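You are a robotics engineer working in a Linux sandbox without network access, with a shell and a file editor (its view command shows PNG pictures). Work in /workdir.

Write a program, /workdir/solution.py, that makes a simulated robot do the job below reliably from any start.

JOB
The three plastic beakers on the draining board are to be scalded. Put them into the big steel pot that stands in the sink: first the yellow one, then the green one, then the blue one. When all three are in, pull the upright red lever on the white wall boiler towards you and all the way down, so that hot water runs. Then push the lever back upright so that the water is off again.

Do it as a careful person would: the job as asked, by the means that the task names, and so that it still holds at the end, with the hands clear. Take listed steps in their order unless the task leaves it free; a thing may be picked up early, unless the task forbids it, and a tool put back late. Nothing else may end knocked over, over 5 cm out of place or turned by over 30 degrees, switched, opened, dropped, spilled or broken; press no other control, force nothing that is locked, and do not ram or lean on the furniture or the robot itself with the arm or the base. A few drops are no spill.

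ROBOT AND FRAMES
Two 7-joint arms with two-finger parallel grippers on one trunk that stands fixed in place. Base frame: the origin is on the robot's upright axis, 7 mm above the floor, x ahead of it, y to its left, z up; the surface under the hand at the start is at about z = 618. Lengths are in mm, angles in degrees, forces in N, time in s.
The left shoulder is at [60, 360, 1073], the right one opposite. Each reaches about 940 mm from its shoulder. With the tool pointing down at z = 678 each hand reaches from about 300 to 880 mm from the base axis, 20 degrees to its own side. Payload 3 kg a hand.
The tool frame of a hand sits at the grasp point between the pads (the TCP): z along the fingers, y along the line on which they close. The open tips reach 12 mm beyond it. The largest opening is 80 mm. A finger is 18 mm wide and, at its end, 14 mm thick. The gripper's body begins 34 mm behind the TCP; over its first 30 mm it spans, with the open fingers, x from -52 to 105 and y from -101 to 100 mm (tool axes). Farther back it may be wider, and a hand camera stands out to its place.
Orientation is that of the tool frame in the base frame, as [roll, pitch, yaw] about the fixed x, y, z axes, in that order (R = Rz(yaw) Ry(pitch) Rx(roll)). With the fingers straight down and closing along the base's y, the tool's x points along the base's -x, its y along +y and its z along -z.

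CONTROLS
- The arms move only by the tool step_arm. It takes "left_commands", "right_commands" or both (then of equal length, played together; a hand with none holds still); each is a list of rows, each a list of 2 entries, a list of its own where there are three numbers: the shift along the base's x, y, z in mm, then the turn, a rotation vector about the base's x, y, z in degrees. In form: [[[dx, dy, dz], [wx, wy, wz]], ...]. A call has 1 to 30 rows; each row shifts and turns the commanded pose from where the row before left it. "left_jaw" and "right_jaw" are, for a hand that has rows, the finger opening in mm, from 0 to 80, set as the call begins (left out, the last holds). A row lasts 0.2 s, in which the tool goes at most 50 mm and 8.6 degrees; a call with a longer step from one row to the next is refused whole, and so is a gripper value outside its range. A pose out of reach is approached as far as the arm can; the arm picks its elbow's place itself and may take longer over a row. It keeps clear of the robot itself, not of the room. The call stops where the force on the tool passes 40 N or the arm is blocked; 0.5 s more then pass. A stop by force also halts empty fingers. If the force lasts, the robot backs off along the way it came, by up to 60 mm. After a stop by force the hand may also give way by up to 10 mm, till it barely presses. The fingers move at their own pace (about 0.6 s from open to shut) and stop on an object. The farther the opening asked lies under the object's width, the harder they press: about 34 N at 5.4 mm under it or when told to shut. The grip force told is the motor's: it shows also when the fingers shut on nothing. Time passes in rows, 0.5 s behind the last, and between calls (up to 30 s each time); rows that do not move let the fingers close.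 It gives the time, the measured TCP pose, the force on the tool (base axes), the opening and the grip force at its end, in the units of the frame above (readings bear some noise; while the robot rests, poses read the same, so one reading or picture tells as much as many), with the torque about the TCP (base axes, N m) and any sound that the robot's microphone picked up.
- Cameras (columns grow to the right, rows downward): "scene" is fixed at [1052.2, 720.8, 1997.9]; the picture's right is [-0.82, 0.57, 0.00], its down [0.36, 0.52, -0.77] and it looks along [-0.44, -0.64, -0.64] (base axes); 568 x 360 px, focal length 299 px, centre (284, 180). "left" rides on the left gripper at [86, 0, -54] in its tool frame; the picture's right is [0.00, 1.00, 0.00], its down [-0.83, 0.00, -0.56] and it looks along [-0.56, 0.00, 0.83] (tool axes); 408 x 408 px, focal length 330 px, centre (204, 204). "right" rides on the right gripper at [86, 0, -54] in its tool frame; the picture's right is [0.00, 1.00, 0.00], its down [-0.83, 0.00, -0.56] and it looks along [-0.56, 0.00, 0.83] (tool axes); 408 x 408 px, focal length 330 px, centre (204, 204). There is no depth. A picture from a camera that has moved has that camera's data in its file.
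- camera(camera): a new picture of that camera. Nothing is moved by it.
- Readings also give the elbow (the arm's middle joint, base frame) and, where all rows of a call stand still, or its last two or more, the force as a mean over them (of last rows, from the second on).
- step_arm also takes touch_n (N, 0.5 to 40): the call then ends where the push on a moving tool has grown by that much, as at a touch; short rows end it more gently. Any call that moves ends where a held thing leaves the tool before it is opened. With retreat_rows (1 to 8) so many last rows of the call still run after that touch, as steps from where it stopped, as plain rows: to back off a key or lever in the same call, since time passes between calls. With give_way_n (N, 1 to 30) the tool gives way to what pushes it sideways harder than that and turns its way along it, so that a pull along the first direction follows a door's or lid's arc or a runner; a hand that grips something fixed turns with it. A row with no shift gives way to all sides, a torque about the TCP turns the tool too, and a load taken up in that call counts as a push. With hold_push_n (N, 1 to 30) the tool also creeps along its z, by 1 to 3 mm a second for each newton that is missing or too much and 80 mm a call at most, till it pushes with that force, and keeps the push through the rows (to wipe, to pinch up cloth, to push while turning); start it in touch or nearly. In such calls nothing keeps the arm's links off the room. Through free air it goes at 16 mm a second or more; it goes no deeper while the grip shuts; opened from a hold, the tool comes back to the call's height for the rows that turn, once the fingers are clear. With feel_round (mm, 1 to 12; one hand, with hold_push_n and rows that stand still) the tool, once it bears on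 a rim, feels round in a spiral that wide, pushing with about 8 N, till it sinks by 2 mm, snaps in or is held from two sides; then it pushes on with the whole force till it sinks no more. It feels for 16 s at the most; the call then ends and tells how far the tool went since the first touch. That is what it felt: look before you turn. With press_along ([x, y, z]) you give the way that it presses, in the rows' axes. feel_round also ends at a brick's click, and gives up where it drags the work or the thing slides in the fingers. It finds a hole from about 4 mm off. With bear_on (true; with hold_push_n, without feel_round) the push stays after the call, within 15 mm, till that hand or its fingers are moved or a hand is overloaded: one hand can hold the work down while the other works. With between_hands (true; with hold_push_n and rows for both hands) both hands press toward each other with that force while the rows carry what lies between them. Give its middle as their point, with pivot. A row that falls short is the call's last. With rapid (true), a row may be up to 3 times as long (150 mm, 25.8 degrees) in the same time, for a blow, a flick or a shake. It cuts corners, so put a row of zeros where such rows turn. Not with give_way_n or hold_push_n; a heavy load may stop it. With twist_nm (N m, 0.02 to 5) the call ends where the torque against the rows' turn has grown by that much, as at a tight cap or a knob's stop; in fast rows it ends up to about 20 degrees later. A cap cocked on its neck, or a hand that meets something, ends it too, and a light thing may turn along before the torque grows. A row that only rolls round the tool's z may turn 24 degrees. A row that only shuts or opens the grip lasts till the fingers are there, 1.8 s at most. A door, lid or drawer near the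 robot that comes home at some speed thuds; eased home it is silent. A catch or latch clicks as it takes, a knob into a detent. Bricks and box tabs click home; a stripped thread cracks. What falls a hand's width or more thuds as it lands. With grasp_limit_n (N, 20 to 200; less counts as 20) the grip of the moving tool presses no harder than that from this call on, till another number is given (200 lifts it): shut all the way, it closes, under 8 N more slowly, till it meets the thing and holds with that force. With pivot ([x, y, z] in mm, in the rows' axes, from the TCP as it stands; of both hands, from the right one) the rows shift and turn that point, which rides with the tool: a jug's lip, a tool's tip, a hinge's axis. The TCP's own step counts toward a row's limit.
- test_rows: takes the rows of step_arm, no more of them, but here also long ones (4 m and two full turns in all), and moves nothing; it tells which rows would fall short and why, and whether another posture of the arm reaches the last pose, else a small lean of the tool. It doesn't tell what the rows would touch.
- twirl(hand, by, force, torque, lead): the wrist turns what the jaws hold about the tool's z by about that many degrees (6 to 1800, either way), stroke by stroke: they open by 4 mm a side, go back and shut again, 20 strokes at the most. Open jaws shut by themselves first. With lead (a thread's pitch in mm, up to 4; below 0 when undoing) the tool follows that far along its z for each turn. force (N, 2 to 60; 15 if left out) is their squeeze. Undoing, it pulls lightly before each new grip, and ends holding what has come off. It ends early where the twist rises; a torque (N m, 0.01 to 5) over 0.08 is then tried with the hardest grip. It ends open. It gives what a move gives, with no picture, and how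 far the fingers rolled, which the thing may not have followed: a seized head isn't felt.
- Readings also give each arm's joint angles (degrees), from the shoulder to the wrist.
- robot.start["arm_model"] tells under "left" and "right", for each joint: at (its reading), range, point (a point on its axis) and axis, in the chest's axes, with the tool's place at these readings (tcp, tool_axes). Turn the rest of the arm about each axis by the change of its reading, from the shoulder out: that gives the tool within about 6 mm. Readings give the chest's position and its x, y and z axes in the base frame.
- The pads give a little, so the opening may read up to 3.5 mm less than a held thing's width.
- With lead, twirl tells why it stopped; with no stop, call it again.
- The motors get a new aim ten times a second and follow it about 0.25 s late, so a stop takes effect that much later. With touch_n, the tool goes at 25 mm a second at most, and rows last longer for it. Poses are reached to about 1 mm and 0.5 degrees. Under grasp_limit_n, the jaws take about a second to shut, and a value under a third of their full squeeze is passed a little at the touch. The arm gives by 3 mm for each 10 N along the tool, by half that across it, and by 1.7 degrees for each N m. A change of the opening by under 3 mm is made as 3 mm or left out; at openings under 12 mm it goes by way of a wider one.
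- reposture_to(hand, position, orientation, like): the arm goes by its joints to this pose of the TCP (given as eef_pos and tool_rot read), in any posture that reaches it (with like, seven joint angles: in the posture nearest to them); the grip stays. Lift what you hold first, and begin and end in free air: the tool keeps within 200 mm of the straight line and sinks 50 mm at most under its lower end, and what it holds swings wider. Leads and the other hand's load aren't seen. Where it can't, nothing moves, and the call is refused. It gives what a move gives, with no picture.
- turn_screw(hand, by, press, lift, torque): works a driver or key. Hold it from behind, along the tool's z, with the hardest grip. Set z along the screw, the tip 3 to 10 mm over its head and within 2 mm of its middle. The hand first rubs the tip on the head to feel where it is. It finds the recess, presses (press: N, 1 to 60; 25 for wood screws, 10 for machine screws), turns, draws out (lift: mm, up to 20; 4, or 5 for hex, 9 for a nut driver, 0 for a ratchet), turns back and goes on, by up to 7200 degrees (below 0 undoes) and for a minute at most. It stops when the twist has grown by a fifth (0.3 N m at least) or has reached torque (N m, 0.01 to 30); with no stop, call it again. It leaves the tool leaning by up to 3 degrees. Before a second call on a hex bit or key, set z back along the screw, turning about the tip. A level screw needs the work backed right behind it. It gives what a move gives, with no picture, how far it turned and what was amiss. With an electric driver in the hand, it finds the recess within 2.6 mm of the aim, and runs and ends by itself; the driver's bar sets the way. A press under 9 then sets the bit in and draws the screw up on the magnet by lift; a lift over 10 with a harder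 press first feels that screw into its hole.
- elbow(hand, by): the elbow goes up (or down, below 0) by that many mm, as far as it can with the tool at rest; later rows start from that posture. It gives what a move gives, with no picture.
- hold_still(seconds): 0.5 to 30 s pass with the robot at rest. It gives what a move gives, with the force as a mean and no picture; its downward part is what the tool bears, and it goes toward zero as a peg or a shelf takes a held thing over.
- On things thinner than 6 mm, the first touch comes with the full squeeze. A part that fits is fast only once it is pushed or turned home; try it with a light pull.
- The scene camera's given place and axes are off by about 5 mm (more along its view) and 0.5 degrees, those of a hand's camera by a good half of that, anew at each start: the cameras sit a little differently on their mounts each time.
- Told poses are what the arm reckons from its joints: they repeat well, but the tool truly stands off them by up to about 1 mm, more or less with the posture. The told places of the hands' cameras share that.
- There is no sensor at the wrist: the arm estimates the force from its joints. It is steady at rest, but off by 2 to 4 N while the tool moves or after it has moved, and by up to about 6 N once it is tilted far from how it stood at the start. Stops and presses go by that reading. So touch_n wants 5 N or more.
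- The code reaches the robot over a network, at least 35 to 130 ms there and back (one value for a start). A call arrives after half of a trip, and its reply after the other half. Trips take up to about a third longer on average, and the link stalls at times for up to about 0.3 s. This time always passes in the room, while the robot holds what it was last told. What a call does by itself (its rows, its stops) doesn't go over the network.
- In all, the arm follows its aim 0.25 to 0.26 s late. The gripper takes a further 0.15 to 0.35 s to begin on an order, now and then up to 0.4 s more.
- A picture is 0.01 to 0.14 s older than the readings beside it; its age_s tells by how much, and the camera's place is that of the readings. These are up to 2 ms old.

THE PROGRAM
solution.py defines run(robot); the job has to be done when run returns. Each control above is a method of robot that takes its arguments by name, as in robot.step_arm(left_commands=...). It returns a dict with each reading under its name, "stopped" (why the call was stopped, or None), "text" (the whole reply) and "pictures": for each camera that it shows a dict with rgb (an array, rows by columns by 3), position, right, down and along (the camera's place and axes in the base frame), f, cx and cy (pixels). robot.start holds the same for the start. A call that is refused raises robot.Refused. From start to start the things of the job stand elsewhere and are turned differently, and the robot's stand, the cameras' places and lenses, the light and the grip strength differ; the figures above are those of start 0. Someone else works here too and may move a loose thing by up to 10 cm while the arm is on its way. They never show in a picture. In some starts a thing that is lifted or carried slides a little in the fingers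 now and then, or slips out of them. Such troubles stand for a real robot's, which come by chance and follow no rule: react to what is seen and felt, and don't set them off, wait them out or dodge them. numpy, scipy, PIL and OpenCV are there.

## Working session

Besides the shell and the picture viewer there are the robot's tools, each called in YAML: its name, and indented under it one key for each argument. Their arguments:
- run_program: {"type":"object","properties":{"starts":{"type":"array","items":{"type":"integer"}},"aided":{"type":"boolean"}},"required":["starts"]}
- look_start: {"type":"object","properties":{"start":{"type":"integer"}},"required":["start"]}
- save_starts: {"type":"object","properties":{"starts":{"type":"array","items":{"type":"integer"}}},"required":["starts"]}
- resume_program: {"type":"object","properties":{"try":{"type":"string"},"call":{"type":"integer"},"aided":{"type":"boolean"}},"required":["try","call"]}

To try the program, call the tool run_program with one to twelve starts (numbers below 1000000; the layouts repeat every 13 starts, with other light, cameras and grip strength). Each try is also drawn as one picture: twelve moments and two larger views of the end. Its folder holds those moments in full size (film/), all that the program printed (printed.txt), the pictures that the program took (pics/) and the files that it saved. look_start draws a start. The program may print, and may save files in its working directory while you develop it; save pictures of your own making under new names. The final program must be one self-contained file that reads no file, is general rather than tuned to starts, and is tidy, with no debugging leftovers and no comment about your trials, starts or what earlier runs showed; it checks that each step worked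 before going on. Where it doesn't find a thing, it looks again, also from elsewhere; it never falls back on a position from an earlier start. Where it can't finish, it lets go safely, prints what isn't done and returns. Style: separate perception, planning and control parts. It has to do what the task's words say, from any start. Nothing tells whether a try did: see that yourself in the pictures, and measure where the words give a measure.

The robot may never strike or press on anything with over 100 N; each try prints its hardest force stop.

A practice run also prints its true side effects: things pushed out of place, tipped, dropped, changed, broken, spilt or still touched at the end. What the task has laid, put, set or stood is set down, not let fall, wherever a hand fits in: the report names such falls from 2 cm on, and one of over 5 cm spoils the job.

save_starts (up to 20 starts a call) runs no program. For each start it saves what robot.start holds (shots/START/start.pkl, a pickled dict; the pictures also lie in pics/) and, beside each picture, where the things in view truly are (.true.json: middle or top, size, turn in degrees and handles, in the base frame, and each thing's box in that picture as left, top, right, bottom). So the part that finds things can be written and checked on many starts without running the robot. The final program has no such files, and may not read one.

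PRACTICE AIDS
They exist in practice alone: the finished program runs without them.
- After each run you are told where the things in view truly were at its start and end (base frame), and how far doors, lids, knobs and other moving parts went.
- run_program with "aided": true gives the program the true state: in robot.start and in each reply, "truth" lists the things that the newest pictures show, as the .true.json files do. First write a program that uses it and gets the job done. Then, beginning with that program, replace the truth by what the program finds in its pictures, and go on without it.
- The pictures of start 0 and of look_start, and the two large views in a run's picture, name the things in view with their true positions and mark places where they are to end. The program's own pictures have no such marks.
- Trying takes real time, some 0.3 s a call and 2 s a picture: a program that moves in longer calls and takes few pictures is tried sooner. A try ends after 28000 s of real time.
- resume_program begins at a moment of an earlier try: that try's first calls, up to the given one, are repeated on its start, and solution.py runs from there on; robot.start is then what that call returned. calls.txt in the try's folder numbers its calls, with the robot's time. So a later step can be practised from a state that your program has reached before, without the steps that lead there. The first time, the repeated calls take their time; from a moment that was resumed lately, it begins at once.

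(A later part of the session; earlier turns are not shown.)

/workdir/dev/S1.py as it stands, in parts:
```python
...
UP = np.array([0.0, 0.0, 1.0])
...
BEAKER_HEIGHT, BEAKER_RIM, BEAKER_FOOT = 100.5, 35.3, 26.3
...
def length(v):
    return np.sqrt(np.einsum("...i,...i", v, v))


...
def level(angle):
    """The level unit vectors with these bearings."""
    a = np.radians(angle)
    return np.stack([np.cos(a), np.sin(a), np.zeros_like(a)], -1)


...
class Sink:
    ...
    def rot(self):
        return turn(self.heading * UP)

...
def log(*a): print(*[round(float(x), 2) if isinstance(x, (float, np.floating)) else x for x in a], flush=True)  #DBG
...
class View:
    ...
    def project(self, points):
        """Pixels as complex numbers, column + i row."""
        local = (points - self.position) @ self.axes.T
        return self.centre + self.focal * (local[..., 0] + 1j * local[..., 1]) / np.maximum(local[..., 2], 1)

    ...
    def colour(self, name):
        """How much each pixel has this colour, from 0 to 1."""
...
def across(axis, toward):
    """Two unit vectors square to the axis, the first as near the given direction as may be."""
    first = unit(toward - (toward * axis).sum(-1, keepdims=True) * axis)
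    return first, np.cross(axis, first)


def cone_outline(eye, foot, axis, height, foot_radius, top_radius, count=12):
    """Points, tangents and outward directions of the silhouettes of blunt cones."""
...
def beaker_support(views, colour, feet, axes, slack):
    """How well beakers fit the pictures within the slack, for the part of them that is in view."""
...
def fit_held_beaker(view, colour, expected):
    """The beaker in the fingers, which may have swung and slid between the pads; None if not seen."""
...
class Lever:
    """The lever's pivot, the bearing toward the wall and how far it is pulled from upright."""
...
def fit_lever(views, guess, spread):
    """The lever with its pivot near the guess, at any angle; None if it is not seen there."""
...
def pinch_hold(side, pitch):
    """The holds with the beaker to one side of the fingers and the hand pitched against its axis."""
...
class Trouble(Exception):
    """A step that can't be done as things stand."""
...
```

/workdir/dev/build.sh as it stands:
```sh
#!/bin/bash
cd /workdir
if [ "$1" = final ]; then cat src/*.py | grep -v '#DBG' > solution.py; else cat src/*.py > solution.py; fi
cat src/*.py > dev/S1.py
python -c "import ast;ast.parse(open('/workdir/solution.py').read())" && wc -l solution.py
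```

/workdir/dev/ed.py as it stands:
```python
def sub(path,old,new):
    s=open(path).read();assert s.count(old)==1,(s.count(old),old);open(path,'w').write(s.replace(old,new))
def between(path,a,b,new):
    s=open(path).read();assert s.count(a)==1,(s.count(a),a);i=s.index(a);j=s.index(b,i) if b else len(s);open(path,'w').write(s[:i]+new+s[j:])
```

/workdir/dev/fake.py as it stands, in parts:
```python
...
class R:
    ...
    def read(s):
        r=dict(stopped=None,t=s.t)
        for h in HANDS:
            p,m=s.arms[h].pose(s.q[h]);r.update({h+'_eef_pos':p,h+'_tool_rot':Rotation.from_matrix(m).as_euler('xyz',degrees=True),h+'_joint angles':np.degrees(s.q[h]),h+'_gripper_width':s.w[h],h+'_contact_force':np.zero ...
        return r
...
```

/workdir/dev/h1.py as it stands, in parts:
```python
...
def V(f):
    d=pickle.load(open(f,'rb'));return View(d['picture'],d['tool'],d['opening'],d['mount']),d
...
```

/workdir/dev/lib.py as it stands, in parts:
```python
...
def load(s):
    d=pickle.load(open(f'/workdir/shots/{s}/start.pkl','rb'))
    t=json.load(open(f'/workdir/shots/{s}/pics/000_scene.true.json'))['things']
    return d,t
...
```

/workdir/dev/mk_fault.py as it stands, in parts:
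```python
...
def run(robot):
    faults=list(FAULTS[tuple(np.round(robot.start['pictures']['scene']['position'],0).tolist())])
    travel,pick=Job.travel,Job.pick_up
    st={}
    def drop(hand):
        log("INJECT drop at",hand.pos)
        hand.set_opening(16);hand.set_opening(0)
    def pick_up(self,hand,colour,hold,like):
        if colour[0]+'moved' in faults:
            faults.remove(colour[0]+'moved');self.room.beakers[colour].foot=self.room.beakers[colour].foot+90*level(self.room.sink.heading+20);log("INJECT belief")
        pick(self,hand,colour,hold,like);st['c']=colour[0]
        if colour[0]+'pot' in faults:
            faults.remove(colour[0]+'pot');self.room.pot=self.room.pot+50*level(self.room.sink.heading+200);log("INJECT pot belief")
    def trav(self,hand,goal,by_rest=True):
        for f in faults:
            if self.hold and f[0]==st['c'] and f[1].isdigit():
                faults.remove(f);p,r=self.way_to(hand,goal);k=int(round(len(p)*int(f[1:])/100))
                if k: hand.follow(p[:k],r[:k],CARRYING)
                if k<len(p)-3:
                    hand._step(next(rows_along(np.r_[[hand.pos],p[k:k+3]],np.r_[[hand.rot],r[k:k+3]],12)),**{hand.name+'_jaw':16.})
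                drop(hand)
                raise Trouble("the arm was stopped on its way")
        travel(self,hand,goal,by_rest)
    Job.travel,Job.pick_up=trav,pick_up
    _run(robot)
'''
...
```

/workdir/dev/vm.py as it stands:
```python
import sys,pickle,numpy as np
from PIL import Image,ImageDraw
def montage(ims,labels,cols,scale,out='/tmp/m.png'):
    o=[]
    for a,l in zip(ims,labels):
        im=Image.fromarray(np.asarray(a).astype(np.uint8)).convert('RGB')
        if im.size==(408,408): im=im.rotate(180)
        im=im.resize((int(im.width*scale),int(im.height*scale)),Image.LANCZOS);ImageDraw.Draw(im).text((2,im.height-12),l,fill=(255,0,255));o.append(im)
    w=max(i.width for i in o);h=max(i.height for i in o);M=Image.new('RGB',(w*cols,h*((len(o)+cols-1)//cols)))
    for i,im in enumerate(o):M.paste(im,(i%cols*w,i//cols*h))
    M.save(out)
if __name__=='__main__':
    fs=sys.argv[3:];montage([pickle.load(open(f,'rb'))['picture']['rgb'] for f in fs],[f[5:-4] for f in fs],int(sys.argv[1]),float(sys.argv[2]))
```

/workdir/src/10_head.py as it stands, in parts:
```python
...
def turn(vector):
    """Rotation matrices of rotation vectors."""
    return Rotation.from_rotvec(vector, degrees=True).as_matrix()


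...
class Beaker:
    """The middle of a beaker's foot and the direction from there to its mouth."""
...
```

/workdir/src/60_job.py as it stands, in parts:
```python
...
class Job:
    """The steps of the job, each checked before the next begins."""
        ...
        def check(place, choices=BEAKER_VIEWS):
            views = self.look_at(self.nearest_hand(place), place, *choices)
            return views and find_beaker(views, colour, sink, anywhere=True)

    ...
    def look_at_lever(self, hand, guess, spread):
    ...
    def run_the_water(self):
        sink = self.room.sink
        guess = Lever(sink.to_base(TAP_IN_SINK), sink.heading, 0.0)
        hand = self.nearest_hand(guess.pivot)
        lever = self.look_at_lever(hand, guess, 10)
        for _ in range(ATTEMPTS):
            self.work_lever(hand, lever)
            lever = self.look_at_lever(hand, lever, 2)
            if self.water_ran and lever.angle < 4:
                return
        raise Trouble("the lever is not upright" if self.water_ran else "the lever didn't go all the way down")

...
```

```bash
cd /workdir/dev; cat > v1.py <<'E'
from h1 import *
import S1 as S,time
rng=np.random.default_rng(0)
for r in sorted(glob.glob('/workdir/runs/03[3-7]_*')):
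    t=open(r+'/printed.txt').read()
    m=re.search(r'^lever Lever\(pivot=array\(\[(.*?)\]\), heading=(\S+),',t,re.M)
    if not m: continue
    p=np.array(m[1].split(','),float);h=float(m[2])
    vs=[V(f)[0] for f in sorted(glob.glob(r+'/v*.pkl'))[-4:-2]];o=[]
    for d,sp in ((5,20),(15,20),(45,20)):
        g=Lever(p+d*level(rng.uniform(0,360))+rng.normal()*4*UP,h,0.);l=fit_lever(vs,g,sp);o.append(l and (round(length(l.pivot-p),1),round(l.angle)))
    print(r[-8:],o,re.findall(r'angle=([-\d.]{3,5})',t))
E
python v1.py
```

```text
start101 [(0.0, 1), (0.0, 1), (0.0, 0)] ['0.556', '0.802']
start102 [(0.2, 0), (0.2, 0), (0.1, 0)] ['0.097', '0.161']
start103 [(0.1, 1), (0.1, 1), (0.1, 1)] ['0.884', '0.563']
_start26 [(0.0, -1), (0.3, -1), (0.1, -1)] ['-0.82', '-0.25']
_start27 [(0.1, 0), (0.2, 0), (0.9, 0)] ['0.220', '-0.48']
_start82 [(0.1, -1), (0.1, -1), (0.2, -1)] ['-0.73', '-0.63']
start104 [(0.1, 1), (0.2, 0), (0.0, 1)] ['0.729', '0.293']
start105 [(0.1, 0), (0.1, 0), (0.2, 0)] ['0.093', '-0.06']
start107 [(0.1, 0), (0.2, 0), (0.2, 0)] ['0.114', '0.826']
start108 [(0.1, 0), (0.1, 0), (0.0, 0)] ['0.406', '0.130']
start109 [(0.0, 1), (0.0, 1), (0.1, 0)] ['0.592', '0.542']
start110 [(0.1, 1), (0.1, 1), (0.1, 1)] ['0.649', '0.708']
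start111 [(0.1, 0), (0.1, 0), (0.1, 0)] ['0.331', '0.399']
start112 [(0.1, 1), (0.0, 1), (0.1, 1)] ['0.791', '0.319']
start113 [(0.1, 1), (0.1, 1), (0.2, 1)] ['0.795', '0.058']
start106 [(0.1, 1), (0.0, 0), (0.8, 2)] ['0.527', '1.433']
start114 [(0.1, 1), (0.0, 1), (0.2, 1)] ['0.871', '0.389']
start115 [(0.3, 0), (0.2, 0), (0.2, 0)] ['0.075', '0.164']
start116 [(0.1, 1), (0.1, 1), (0.1, 1)] ['1.117', '0.831']
start117 [(0.1, 0), (0.1, 0), (0.1, 0)] ['0.157', '0.381']
start118 [(0.1, 1), (0.0, 1), (0.0, 1)] ['0.718', '0.709']
start119 [(0.0, 0), (0.1, 0), (0.1, 0)] ['0.140', '0.972']
start120 [(0.0, 1), (0.0, 1), (0.1, 1)] ['0.599', '0.197']
6_start2 [(0.0, 2), (0.2, 2), (0.1, 2)] ['1.715', '2.444']
6_start3 [(0.6, 1), (0.6, 1), (1.3, 0)] ['0.662', '1.124']
6_start4 [(0.0, 0), (0.1, 1), (0.1, 0)] ['0.405', '0.639']
7_start1 [(0.2, 1), (0.2, 1), (0.1, 1)] ['0.762', '1.592']
7_start5 [(0.1, 1), (0.1, 1), (0.1, 1)] ['0.669', '0.729']
7_start6 [(0.1, 2), (0.1, 2), (0.1, 2)] ['1.565', '0.348']
```

```bash
cd /workdir && python - <<'E'
import sys;sys.path.insert(0,'dev')
from ed import *
sub('src/60_job.py','lever = self.look_at_lever(hand, guess, 10)','lever = self.look_at_lever(hand, guess, 15)')
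sub('dev/mk_fault.py','''        pick(self,hand,colour,hold,like);st['c']=colour[0]
''','''        real=hold
        for f in list(faults):
            if f.startswith(colour[0]+'swing'):
                faults.remove(f);R=turn(np.array([0,float(f[6:]),0]));real=Beaker(R@(hold.foot-8*hold.axis),R@hold.axis);log("INJECT",f);break
        pick(self,hand,colour,real,like);st['c']=colour[0];self.hold=hold
        if colour[0]+'blind' in faults:
            faults.remove(colour[0]+'blind');st['blind']=2;log("INJECT blind")
''')
sub('dev/mk_fault.py','''    Job.travel,Job.pick_up=trav,pick_up
''','''    check=Job.check_hold
    def chk(self,hand,colour):
        if st.get('blind'):
            st['blind']-=1;raise Trouble("blind")
        return check(self,hand,colour)
    Job.travel,Job.pick_up,Job.check_hold=trav,pick_up,chk
''')
E
dev/build.sh; cd dev; python mk_fault.py 9:yblind,gswing15,bswing-15,bswing-15 10:yswing-20,gswing-12,gswing-12,bswing20,bswing20 11:y100,g100 12:yswing20,g100
```

```text
1869 solution.py
```

run_program:
  starts: [9,10,11,12]

```text
start 9: the program ran to its end; ended at 391 s after 177 calls; force stops 0; side effects: none; picture: runs/038_start9/film.png
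truly, at the start (base frame, mm): beaker middle [611.0, -118.0, 943.0], turned -3.0 degrees; stock pot top [798.0, -333.0, 633.0], turned -3.0 degrees; beaker middle [598.0, 8.0, 944.0], turned -4.0 degrees; beaker middle [673.0, 438.0, 943.0], turned 79.0 degrees; boiler tap middle [783.0, -251.0, 1485.0], turned to 0.0 degrees (shut 0.0, open 60.0); pot sink mixer spout middle [973.0, -289.0, 1268.0], turned to -18.0 degrees (shut -80.0, open 80.0); wiper paper roll middle [879.0, 322.0, 996.0], turned -3.0 degrees; torn paper towel middle [663.0, 219.0, 900.0], its own corners [[548.0, 69.0, 901.0], [757.0, 54.0, 895.0], [776.0, 367.0, 922.0], [568.0, 384.0, 896.0]], 100% lying open
truly, at the end (base frame, mm): beaker middle [807.0, -386.0, 685.0], turned -14.0 degrees; beaker middle [843.0, -301.0, 682.0], turned -46.0 degrees; beaker middle [574.0, -64.0, 949.0], turned 84.0 degrees; boiler tap middle [783.0, -251.0, 1485.0], turned to 0.0 degrees (shut 0.0, open 60.0)
truly, parts that move: boiler tap turns from 0 (shut) to 60 (open) degrees: 0 at the start, 0 to 0 on the way, 0 at the end; pot sink mixer spout turns from -80 (shut) to 80 (open) degrees: -18 at the start, -18 to -18 on the way, -18 at the end; pot sink hot tap turns from 0 (shut) to 120 (open) degrees: 0 at the start, 0 to 0 on the way, 0 at the end; pot sink cold tap turns from 0 (shut) to 120 (open) degrees: 0 at the start, 0 to 0 on the way, 0 at the end; carton flap turns from 0 (shut) to 170 (open) degrees: 4 at the start, 4 to 28 on the way, 28 at the end; carton flap turns from 0 (shut) to 170 (open) degrees: 4 at the start, 4 to 4 on the way, 4 at the end; boiler stop valve turns from 0 (shut) to 90 (open) degrees: 90 at the start, 90 to 90 on the way, 90 at the end; carton flap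 turns from 0 (shut) to 170 (open) degrees: 12 at the start, 12 to 12 on the way, 12 at the end

start 10: the program ran to its end; ended at 384 s after 190 calls; force stops 0; side effects: none; picture: runs/038_start10/film.png
truly, at the start (base frame, mm): beaker middle [639.0, -151.0, 938.0], turned 5.0 degrees; stock pot top [855.0, -338.0, 628.0], turned 5.0 degrees; beaker middle [609.0, -28.0, 938.0], turned 4.0 degrees; beaker middle [673.0, 417.0, 938.0], turned -5.0 degrees; boiler tap middle [829.0, -260.0, 1480.0], turned to 0.0 degrees (shut 0.0, open 60.0); wiper paper roll middle [845.0, 322.0, 991.0], turned 5.0 degrees
truly, at the end (base frame, mm): beaker middle [912.0, -338.0, 678.0], turned 108.0 degrees; beaker middle [836.0, -377.0, 679.0], turned -15.0 degrees; beaker middle [861.0, -271.0, 675.0], turned -101.0 degrees; boiler tap middle [829.0, -260.0, 1480.0], turned to 0.0 degrees (shut 0.0, open 60.0)
truly, parts that move: boiler tap turns from 0 (shut) to 60 (open) degrees: 0 at the start, 0 to 60 on the way, 0 at the end; carton flap turns from 0 (shut) to 170 (open) degrees: 12 at the start, 12 to 12 on the way, 12 at the end; carton flap turns from 0 (shut) to 170 (open) degrees: 12 at the start, 12 to 12 on the way, 12 at the end; carton flap turns from 0 (shut) to 170 (open) degrees: 16 at the start, 16 to 16 on the way, 16 at the end; carton flap turns from 0 (shut) to 170 (open) degrees: 6 at the start, 6 to 6 on the way, 6 at the end; carton flap turns from 0 (shut) to 170 (open) degrees: 10 at the start, 10 to 10 on the way, 10 at the end; boiler power key slides from 0 (shut) to 2 (open) mm: -0 at the start, -0 to -0 on the way, -0 at the end; pot sink mixer spout turns from -80 (shut) to 80 (open) degrees: -18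 at the start, -18 to -18 on the way, -18 at the end

start 11: the program ran to its end; ended at 279 s after 142 calls; force stops 0; side effects: juice beaker was dropped, not set down; beaker was let fall 29 cm into its place; picture: runs/038_start11/film.png
truly, at the start (base frame, mm): beaker middle [283.0, -501.0, 955.0], turned -50.0 degrees; stock pot top [254.0, -784.0, 644.0], turned -50.0 degrees; beaker middle [366.0, -405.0, 955.0], turned -50.0 degrees; beaker middle [759.0, -186.0, 955.0], turned -30.0 degrees; boiler tap middle [303.0, -718.0, 1496.0], turned to 0.0 degrees (shut 0.0, open 60.0); wiper paper roll middle [787.0, -395.0, 1007.0], turned -50.0 degrees; torn paper towel middle [564.0, -308.0, 912.0], its own corners [[376.0, -327.0, 912.0], [509.0, -489.0, 906.0], [749.0, -289.0, 933.0], [620.0, -126.0, 907.0]], 100% lying open; paper scrap middle [425.0, -474.0, 917.0], its own corners [[454.0, -540.0, 919.0], [483.0, -504.0, 923.0], [391.0, -417.0, 916.0], [385.0, -452.0, 905.0]], 48% lying open; carton flap middle [850.0, -606.0, 1086.0], turned to 10.0 degrees (shut 0.0, open 170.0); carton flap middle [786.0, -666.0, 1089.0], turned to 6.0 degrees (shut 0.0, open 170.0); carton flap middle [736.0, -704.0, 1094.0], turned to 16.0 degrees (shut 0.0, open 170.0); carton flap middle [898.0, -561.0, 1095.0], turned to 28.0 degrees (shut 0.0, open 170.0)
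truly, at the end (base frame, mm): beaker middle [319.0, -784.0, 674.0], turned 124.0 degrees; stock pot top [254.0, -784.0, 644.0], turned -50.0 degrees; beaker middle [294.0, -724.0, 696.0], turned -130.0 degrees; beaker middle [220.0, -796.0, 695.0], turned -95.0 degrees; boiler tap middle [303.0, -718.0, 1496.0], turned to 0.0 degrees (shut 0.0, open 60.0); boiler power key middle [307.0, -820.0, 1466.0], slid to -0.0 (shut 0.0, open 2.0); paper scrap middle [446.0, -481.0, 916.0], its own corners [[439.0, -547.0, 921.0], [491.0, -518.0, 912.0], [466.0, -425.0, 905.0], [415.0, -456.0, 905.0]], 36% lying open; pot sink mixer spout middle [405.0, -882.0, 1279.0], turned to -18.0 degrees (shut -80.0, open 80.0); pot sink hot tap middle [468.0, -872.0, 1145.0], turned to 0.0 degrees (shut 0.0, open 120.0)
truly, parts that move: boiler tap turns from 0 (shut) to 60 (open) degrees: 0 at the start, 0 to 60 on the way, 0 at the end; carton flap turns from 0 (shut) to 170 (open) degrees: 10 at the start, 10 to 10 on the way, 10 at the end; carton flap turns from 0 (shut) to 170 (open) degrees: 6 at the start, 6 to 6 on the way, 6 at the end; carton flap turns from 0 (shut) to 170 (open) degrees: 16 at the start, 16 to 16 on the way, 16 at the end; carton flap turns from 0 (shut) to 170 (open) degrees: 28 at the start, 28 to 28 on the way, 28 at the end; boiler power key slides from 0 (shut) to 2 (open) mm: -0 at the start, -0 to -0 on the way, -0 at the end; pot sink mixer spout turns from -80 (shut) to 80 (open) degrees: -18 at the start, -18 to -18 on the way, -18 at the end; pot sink hot tap turns from 0 (shut) to 120 (open) degrees: 0 at the start, 0 to 0 on the way, 0 at the end

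start 12: the program ran to its end; ended at 350 s after 164 calls; force stops 0; side effects: juice beaker was dropped, not set down; beaker was let fall 29 cm into its place; picture: runs/038_start12/film.png
truly, at the start (base frame, mm): beaker middle [577.0, -96.0, 945.0], turned 2.0 degrees; stock pot top [783.0, -292.0, 634.0], turned 2.0 degrees; beaker middle [552.0, 29.0, 945.0], turned 2.0 degrees; beaker middle [527.0, 470.0, 945.0], turned 163.0 degrees; boiler tap middle [761.0, -212.0, 1487.0], turned to 0.0 degrees (shut 0.0, open 60.0); wiper paper roll middle [803.0, 368.0, 998.0], turned 2.0 degrees; pot sink mixer spout middle [953.0, -232.0, 1270.0], turned to -18.0 degrees (shut -80.0, open 80.0); torn paper towel middle [597.0, 245.0, 902.0], its own corners [[497.0, 85.0, 903.0], [706.0, 90.0, 897.0], [695.0, 403.0, 923.0], [487.0, 401.0, 897.0]], 100% lying open
truly, at the end (base frame, mm): beaker middle [821.0, -221.0, 682.0], turned 38.0 degrees; stock pot top [783.0, -292.0, 634.0], turned 2.0 degrees; beaker middle [760.0, -229.0, 664.0], turned 14.0 degrees; beaker middle [800.0, -318.0, 686.0], turned 77.0 degrees; boiler tap middle [761.0, -212.0, 1487.0], turned to 0.0 degrees (shut 0.0, open 60.0)
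truly, parts that move: boiler tap turns from 0 (shut) to 60 (open) degrees: 0 at the start, 0 to 60 on the way, 0 at the end; pot sink mixer spout turns from -80 (shut) to 80 (open) degrees: -18 at the start, -18 to -18 on the way, -18 at the end; pot sink hot tap turns from 0 (shut) to 120 (open) degrees: 0 at the start, 0 to 0 on the way, 0 at the end; pot sink cold tap turns from 0 (shut) to 120 (open) degrees: 0 at the start, 0 to 0 on the way, 0 at the end; carton flap turns from 0 (shut) to 170 (open) degrees: 12 at the start, 12 to 12 on the way, 12 at the end; carton flap turns from 0 (shut) to 170 (open) degrees: 12 at the start, 12 to 12 on the way, 12 at the end; carton flap turns from 0 (shut) to 170 (open) degrees: 16 at the start, 16 to 16 on the way, 16 at the end; boiler power key slides from 0 (shut) to 2 (open) mm: -0 at the start, -0 to -0 on the way, -0 at the end
```

```bash
cd /workdir && for s in 9 10 11 12; do echo == $s; grep -E 'INJECT|TROUBLE|found|Not|passed its|blocked|  hold|  plan|  down|in pot' runs/038_start$s/printed.txt | cut -c1-200; done
```

```text
== 9
found yellow [ 609.3 -118.8  942.5] True
INJECT blind
TROUBLE blind
   in pot {}
   in pot {}
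   in pot {}
found yellow [ 608.1 -118.8  942.5] True
   hold [-0.3  0.7 -1.7] [-0.1 -0.5  0.1] 4.8
   plan 0.4 [  9.3 -58.6 -40.5  -2.4  -1.1  -1.2   1.   10.5] gap [14.5] [  2.2  67.   -0.2  66.3 -20.2  42.6  57.1]
   down [0.6 0.5 1.9] [2.9 0.5 0. ] 4.8
   in pot {'yellow': (array([ 10.6, -57.6,  -0.3]), True)}
   in pot {'yellow': (array([  9.8, -57.7,  -0.4]), True)}
   in pot {'yellow': (array([ 10.7, -55.5,   0.2]), True)}
   in pot {'yellow': (array([ 10.5, -57.8,  -0.3]), True)}
found green [595.4   7.5 942.5] True
INJECT gswing15
   hold [26.4  0.2  0.2] [-14.6   0.2   4.1] 4.1
   plan 0.5 [44.6 22.3 68.  -4.   2.9 -4.   1.  12.2] gap [13.1] [  3.7  62.4   0.3  74.8  27.   34.6 -85.3]
   down [ 0.5  0.5 -2.5] [-0.2 -1.3  2.7] 4.1
   in pot {'yellow': (array([ 10. , -56.6,  -0.4]), True), 'green': (array([45.5, 26.7, -0.4]), True)}
found blue [670.8 435.7 942.5] True
INJECT bswing-15
   hold [-52.1   0.5 -13.4] [31.6 -0.2  9.6] 2.9
   down [ 0.4 -0.1  8.8] [ 0.7  2.1 -0.9] 2.9
INJECT bswing-15
TROUBLE the blue beaker is no longer where it was
found blue [580.6 -63.3 942.5] True
TROUBLE the blue beaker is no longer where it was
found blue [581.  -63.1 942.5] True
TROUBLE the blue beaker is no longer where it was
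found blue [581.  -63.1 942.5] True
TROUBLE the blue beaker is no longer where it was
found blue [581.5 -63.1 942.5] True
TROUBLE the blue beaker is no longer where it was
found blue [581.9 -63.  942.5] True
TROUBLE the blue beaker is no longer where it was
Not done, as the blue beaker is no longer where it was: putting the blue beaker into the pot; checking the pot; turning the water on and off
== 10
found yellow [ 638.1 -152.9  938. ] True
INJECT yswing-20
   hold [-20.4  -1.3  -6.8] [12.9  0.5 -1. ] 3.8
   plan 1.2 [ 12.7 -41.3  17.1  -0.2  -3.4  -2.1   1.   11.1] gap [11.2] [  2.1  80.5  -0.2  41.   -5.6  56.4 -11.9]
   down [ 0.4  0.3 17.8] [ 1.2  0.  -1.4] 3.6
TROUBLE the yellow beaker didn't come down to its place
   hold [-2.4 -0.5 13.9] [ 1.1  0.9 -0. ] 3.4
   down [0.6 0.3 2.5] [-0.9 -0.8  1.7] 3.4
   in pot {}
found yellow [ 639.7 -146.7  938. ] True
   hold [-0.1 -0.6 -0.9] [-0.   0.3 -0. ] 2.9
   plan 0.7 [58.1 -7.9 36.9 -0.4 -3.2 -1.2  1.  12.9] gap [16.4] [  2.5  78.8   0.2  48.3   7.1  35.2 -39.9]
   down [ 0.6 -0.2  0.5] [0.7 0.7 0.3] 2.9
   in pot {'yellow': (array([59.5, -6.3, -0.3]), True)}
found green [609.1 -30.1 938. ] True
INJECT gswing-12
   hold [-21.3   2.   10.2] [12.  -1.6  0.7] 5.2
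   plan 0.5 [ -15.8  -47.9 -175.2   -3.5    1.    -3.8   -1.     2.5] gap [13.7] [   2.1   66.6   -0.3   66.6   -9.    38.4 -176.4]
   down [ 0.5  0.1 -3.1] [0.  0.9 1.1] 5.2
   in pot {'yellow': (array([59.6, -6.1, -0.3]), True), 'green': (array([-17.2, -43.8,  -0.3]), True)}
found blue [672.6 418.2 938. ] True
INJECT bswing20
   hold [35.   0.2  2.6] [-19.9   0.3   3.5] 5.4
   down [ 0.6 -0.  -0.2] [ 1.4 -0.5  2.1] 5.4
INJECT bswing20
   hold [33.5  2.4 -1.7] [-18.9  -1.1   5.4] 3.1
   plan 0.7 [ 11.   61.1 122.7  -3.4  -5.1 -12.8   1.    7.1] gap [11.] [   1.2   77.8    0.2   43.6   23.4   64.2 -133.7]
   down [ 0.3 -0.4 -2.9] [-2.1 -1.2  1.7] 3.0
   in pot {'yellow': (array([60.2, -5.5, -0.4]), True), 'green': (array([-16.9, -44. ,  -0.4]), True), 'blue': (array([ 7.2, 61. , -0.4]), True)}
   in pot {'yellow': (array([60. , -6. , -0.4]), True), 'green': (array([-16.9, -43.4,  -0.4]), True), 'blue': (array([ 6.7, 60.8, -0.4]), True)}
== 11
found yellow [ 280.  -499.6  956. ] True
INJECT drop at [ 237.2 -747.  1039.9]
TROUBLE the arm was stopped on its way
   in pot {'yellow': (array([ 22.2, -31.3,  26.5]), False)}
found green [ 362.9 -404.2  956. ] True
INJECT drop at [ 276.4 -750.6 1039.5]
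TROUBLE the arm was stopped on its way
   in pot {'yellow': (array([ 21.7, -31.3,  26.5]), False), 'green': (array([13.6, 52.9,  0.2]), True)}
found blue [ 755.4 -185.7  956. ] True
   hold [0.  0.3 2.3] [ 0.1 -0.1  0. ] 2.9
   plan 0.0 [-37.8 -17.2 -93.9   0.    0.   -2.5   1.    2. ] gap [18.1] [-67.6  30.6  -0.7 137.2 -24.2  12.5  49.2]
   down [ 0.3 -0.3  0.9] [-0.1 -0.5  2.1] 2.9
   in pot {'yellow': (array([ 22. , -31.4,  26.6]), False), 'green': (array([13.8, 52.7,  0.3]), True), 'blue': (array([-35.9, -16.5,   0.3]), True)}
   in pot {'yellow': (array([ 21.6, -31.8,  26.7]), False), 'green': (array([13.1, 52.9,  0.4]), True), 'blue': (array([-35.7, -16.5,   0.4]), True)}
== 12
found yellow [574.9 -96.8 944.9] True
INJECT yswing20
   hold [34.  -1.7 -1.8] [-18.6   1.4   5.8] 5.3
   plan 0.4 [32.7 59.1 95.9  1.7 -1.5 -8.8  1.   2.4] gap [14.3] [   5.2   60.7    0.2   76.6   41.7   46.1 -121.4]
   down [ 0.2 -1.3 -2.6] [-1.4  2.6 -0.4] 5.3
   in pot {'yellow': (array([31.5, 61.4,  0.2]), True)}
found green [552.6  29.6 944.9] True
INJECT drop at [ 770.3 -280.2 1027.9]
TROUBLE the arm was stopped on its way
   in pot {'yellow': (array([39.6, 64.9,  0.3]), True), 'green': (array([-11.3,   9.6,  26.6]), False)}
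found blue [525.4 470.  944.9] True
   hold [ 3.7  0.7 -4.8] [-2.4 -0.2  0. ] 2.9
   down [0.2 0.1 5.6] [0.  0.6 1.4] 2.9
   hold [0.4 0.  3. ] [-0.3  0.1 -0. ] 5.3
   plan 0.0 [ 18.8 -34.5  25.1  -0.   -0.   -0.1   1.    0.5] gap [18.7] [  6.1  60.2  -0.3  77.3  -5.8  41.  -14.8]
   down [0.5 0.6 0.3] [-2.2  2.3  0. ] 5.3
   in pot {'yellow': (array([39.9, 65.5,  0.2]), True), 'green': (array([-11.5,   9.4,  26.6]), False), 'blue': (array([ 18.2, -31.4,   0.2]), True)}
   in pot {'yellow': (array([39.6, 65.9,  0.3]), True), 'green': (array([-12.7,   9. ,  26.7]), False), 'blue': (array([ 17.7, -31.7,   0.3]), True)}
```

```bash
cd /workdir/runs/038_start9 && ls v*.pkl | wc -l; grep -v '^$' printed.txt | grep -n -A16 'found blue \[670' | cut -c1-200; python /workdir/dev/vm.py 3 1.2 $(ls v*.pkl | tail -14 | head -6)
```

```text
42
68:found blue [670.8 435.7 942.5] True
69-plan 0.1 [-53.4   1.1 137.7  -0.    0.   -1.4  -1.   11.7]
70-   again [673.9 435.4 942.5] shift [ 3.2 -0.3  0. ]
71-   paper 225.6 0.11
72-   elbow [-12.1 -36.1  -5.1 118.4  -3.   97.3   3.3] want [-20.2 -36.    0.  118.4  -0.   97.2  -0.3] got [-19.5 -36.   -0.4 118.4  -0.2  97.3   0.1] [-0.4 -0.3  0.1]
73-relay left Beaker(foot=array([ -0. , -24.3,  91.7]), axis=array([ 0. , -0.1, -1. ])) [-235.  331.    0.]
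74-INJECT bswing-15
75-   again [671.9 438.9 942.5] shift [-2.   3.5  0. ]
76-   lifted left 2.9 [ 3.   2.9 -2.2] [-13.1  23.7   2.9  87.4   0.7  84.3 -10.5]
77-   elbow [ 14.4  28.6  25.   86.4  -7.9  68.4 -10.4] want [ 34.3  26.5   0.1  86.5   4.5  68.1 -17.6] got [ 33.   26.7   1.7  86.4   3.9  68.2 -17.2] [-0.1 -0.3 -0.7]
78-   hold [-52.1   0.5 -13.4] [31.6 -0.2  9.6] 2.9
79-   stop: stopped in row 6 (left hand): the force on the tool changed by as much [588.2 -26.7 992.7] [ 0.4  2.1 -1.2] 2.9
80-   stop: stopped in row 1 (left hand): the force on the tool changed by as much [588.6 -26.7 992.8] [ 0.7  2.1 -0.9] 2.9
81-   down [ 0.4 -0.1  8.8] [ 0.7  2.1 -0.9] 2.9
82-INJECT bswing-15
83-   elbow [  8.6 -38.6 -17.7 118.  -10.9  98.9  12.9] want [-20.3 -35.8  -0.  118.3   0.2  97.4  -0.2] got [-20.2 -35.8   0.  118.3   0.2  97.4  -0.3] [ 0.2  0.2 -0.1]
84-   elbow [  19.5   18.2   15.4   97.7  -11.2   66.8 -121.3] want [  33.2   17.5   -0.1   98.    -6.    66.2 -124.5] got [  32.1   17.5    1.1   97.9   -6.4   66.2 -124.1] [ 0.3 -0.4  0.5]
```

View /tmp/m.png

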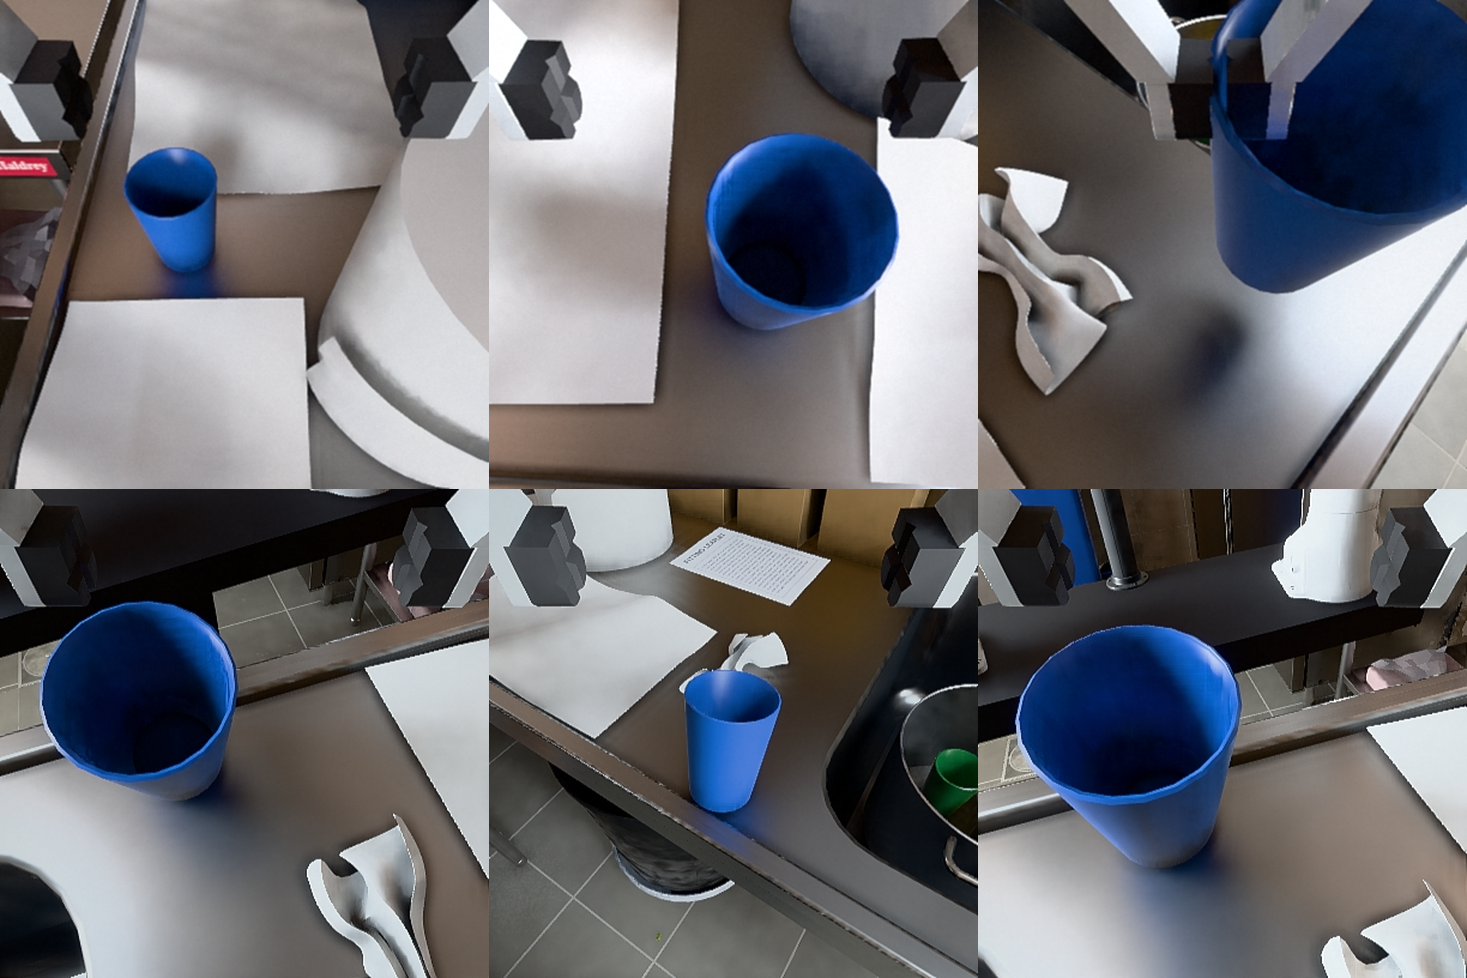

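```bash
cd /workdir/dev && cat > s1.py <<'E'
from h1 import *
import S1 as S
def cases():
  for st,L in ((9,[None,None,('green',1,12,15),('blue',-1,0,-15)]),(10,None)):pass
def held(run):
    return [f for f in sorted(glob.glob(f'/workdir/runs/{run}/v*.pkl')) if pickle.load(open(f,'rb'))['opening']<12]
def draw(v,bs):
    im=cv2.resize(v.rgb.astype(np.uint8),None,fx=1.5,fy=1.5);im=(255*(im/255.)**0.7).astype(np.uint8)
    for b,col in zip(bs,((0,255,0),(255,0,0),(255,0,255))):
        if b is None: continue
        for z in v.project(cone_outline(v.position,b.foot[None],b.axis[None],BEAKER_HEIGHT,BEAKER_FOOT,BEAKER_RIM,30)[0][0]):cv2.circle(im,(int(z.real*1.5),int(z.imag*1.5)),1,col,-1)
        n,s=across(b.axis,v.position-b.foot);a=np.linspace(0,6.28,60)[:,None]
        for z in v.project(b.mouth+(BEAKER_RIM-2)*(np.cos(a)*n+np.sin(a)*s)):cv2.circle(im,(int(z.real*1.5),int(z.imag*1.5)),1,col,-1)
    return im[::-1,::-1]
if __name__=='__main__':
  ims=[]
  for f,c,side,pitch,sw in ((held('038_start9')[-1],'blue',-1,0,-15),(held('038_start10')[0],'yellow',1,12.9,-20)):
    v,d=V(f);pos,rot=d['tool'];h=pinch_hold(side,pitch);R=turn(np.array([0,sw,0.]))
    e=Beaker(pos+rot@h.foot,rot@h.axis);t=Beaker(pos+rot@R@(h.foot-8*h.axis),rot@R@h.axis)
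    b=fit_held_beaker(v,c,e);b2=fit_held_beaker(v,c,t)
    print([round(float(beaker_support([v],c,x.foot[None],x.axis[None],.7)[0]),2) for x in (t,b,b2)],(b.foot-e.foot)@rot,(b2.foot-e.foot)@rot,(t.foot-e.foot)@rot)
    ims.append(draw(v,[t,b,b2]))
  Image.fromarray(np.hstack(ims)).save('/tmp/m.png')
E
python s1.py
```

```text
Traceback (most recent call last):
  File "/workdir/dev/s1.py", line 21, in <module>
    print([round(float(beaker_support([v],c,x.foot[None],x.axis[None],.7)[0]),2) for x in (t,b,b2)],(b.foot-e.foot)@rot,(b2.foot-e.foot)@rot,(t.foot-e.foot)@rot)
                                            ^^^^^^
AttributeError: 'NoneType' object has no attribute 'foot'
```

View /tmp/m.png

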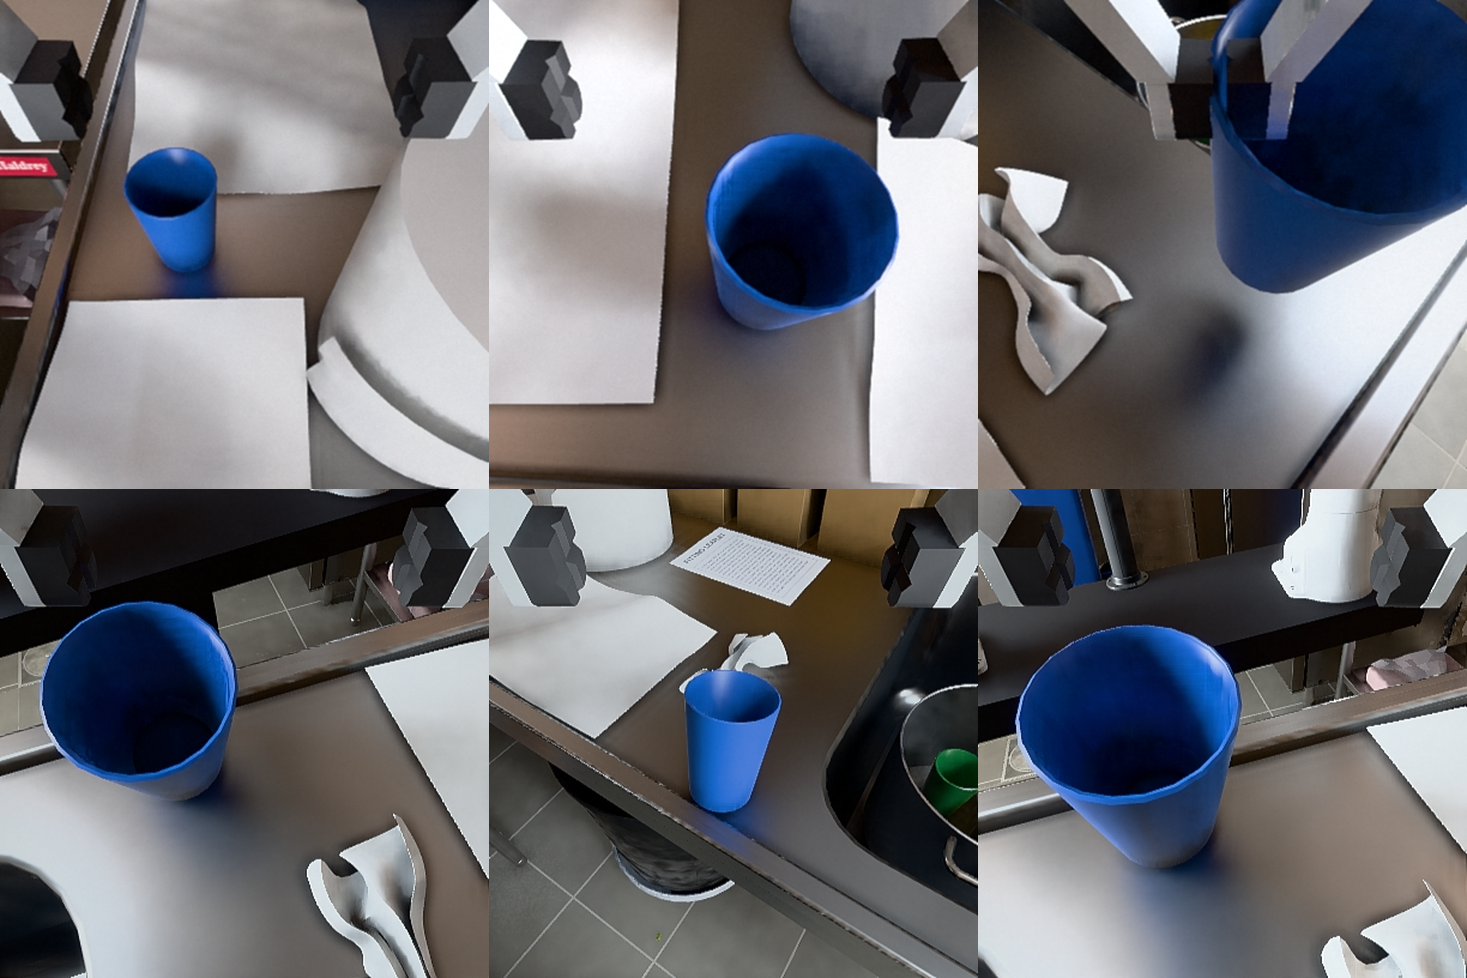

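```bash
cd /workdir/dev && sed -i "s/'blue',-1,0,-15/'blue',1,0,-15/" s1.py && python s1.py
```

```text
[0.28, 0.43, 0.43] [-52.1   0.5 -13.4] [-52.1   0.5 -13.3] [-25.8   0.6   4.6]
[0.27, 0.55, 0.56] [-23.9  -1.4  -6.1] [-26.   -1.8  -1.5] [-32.9   0.6   9.5]
```

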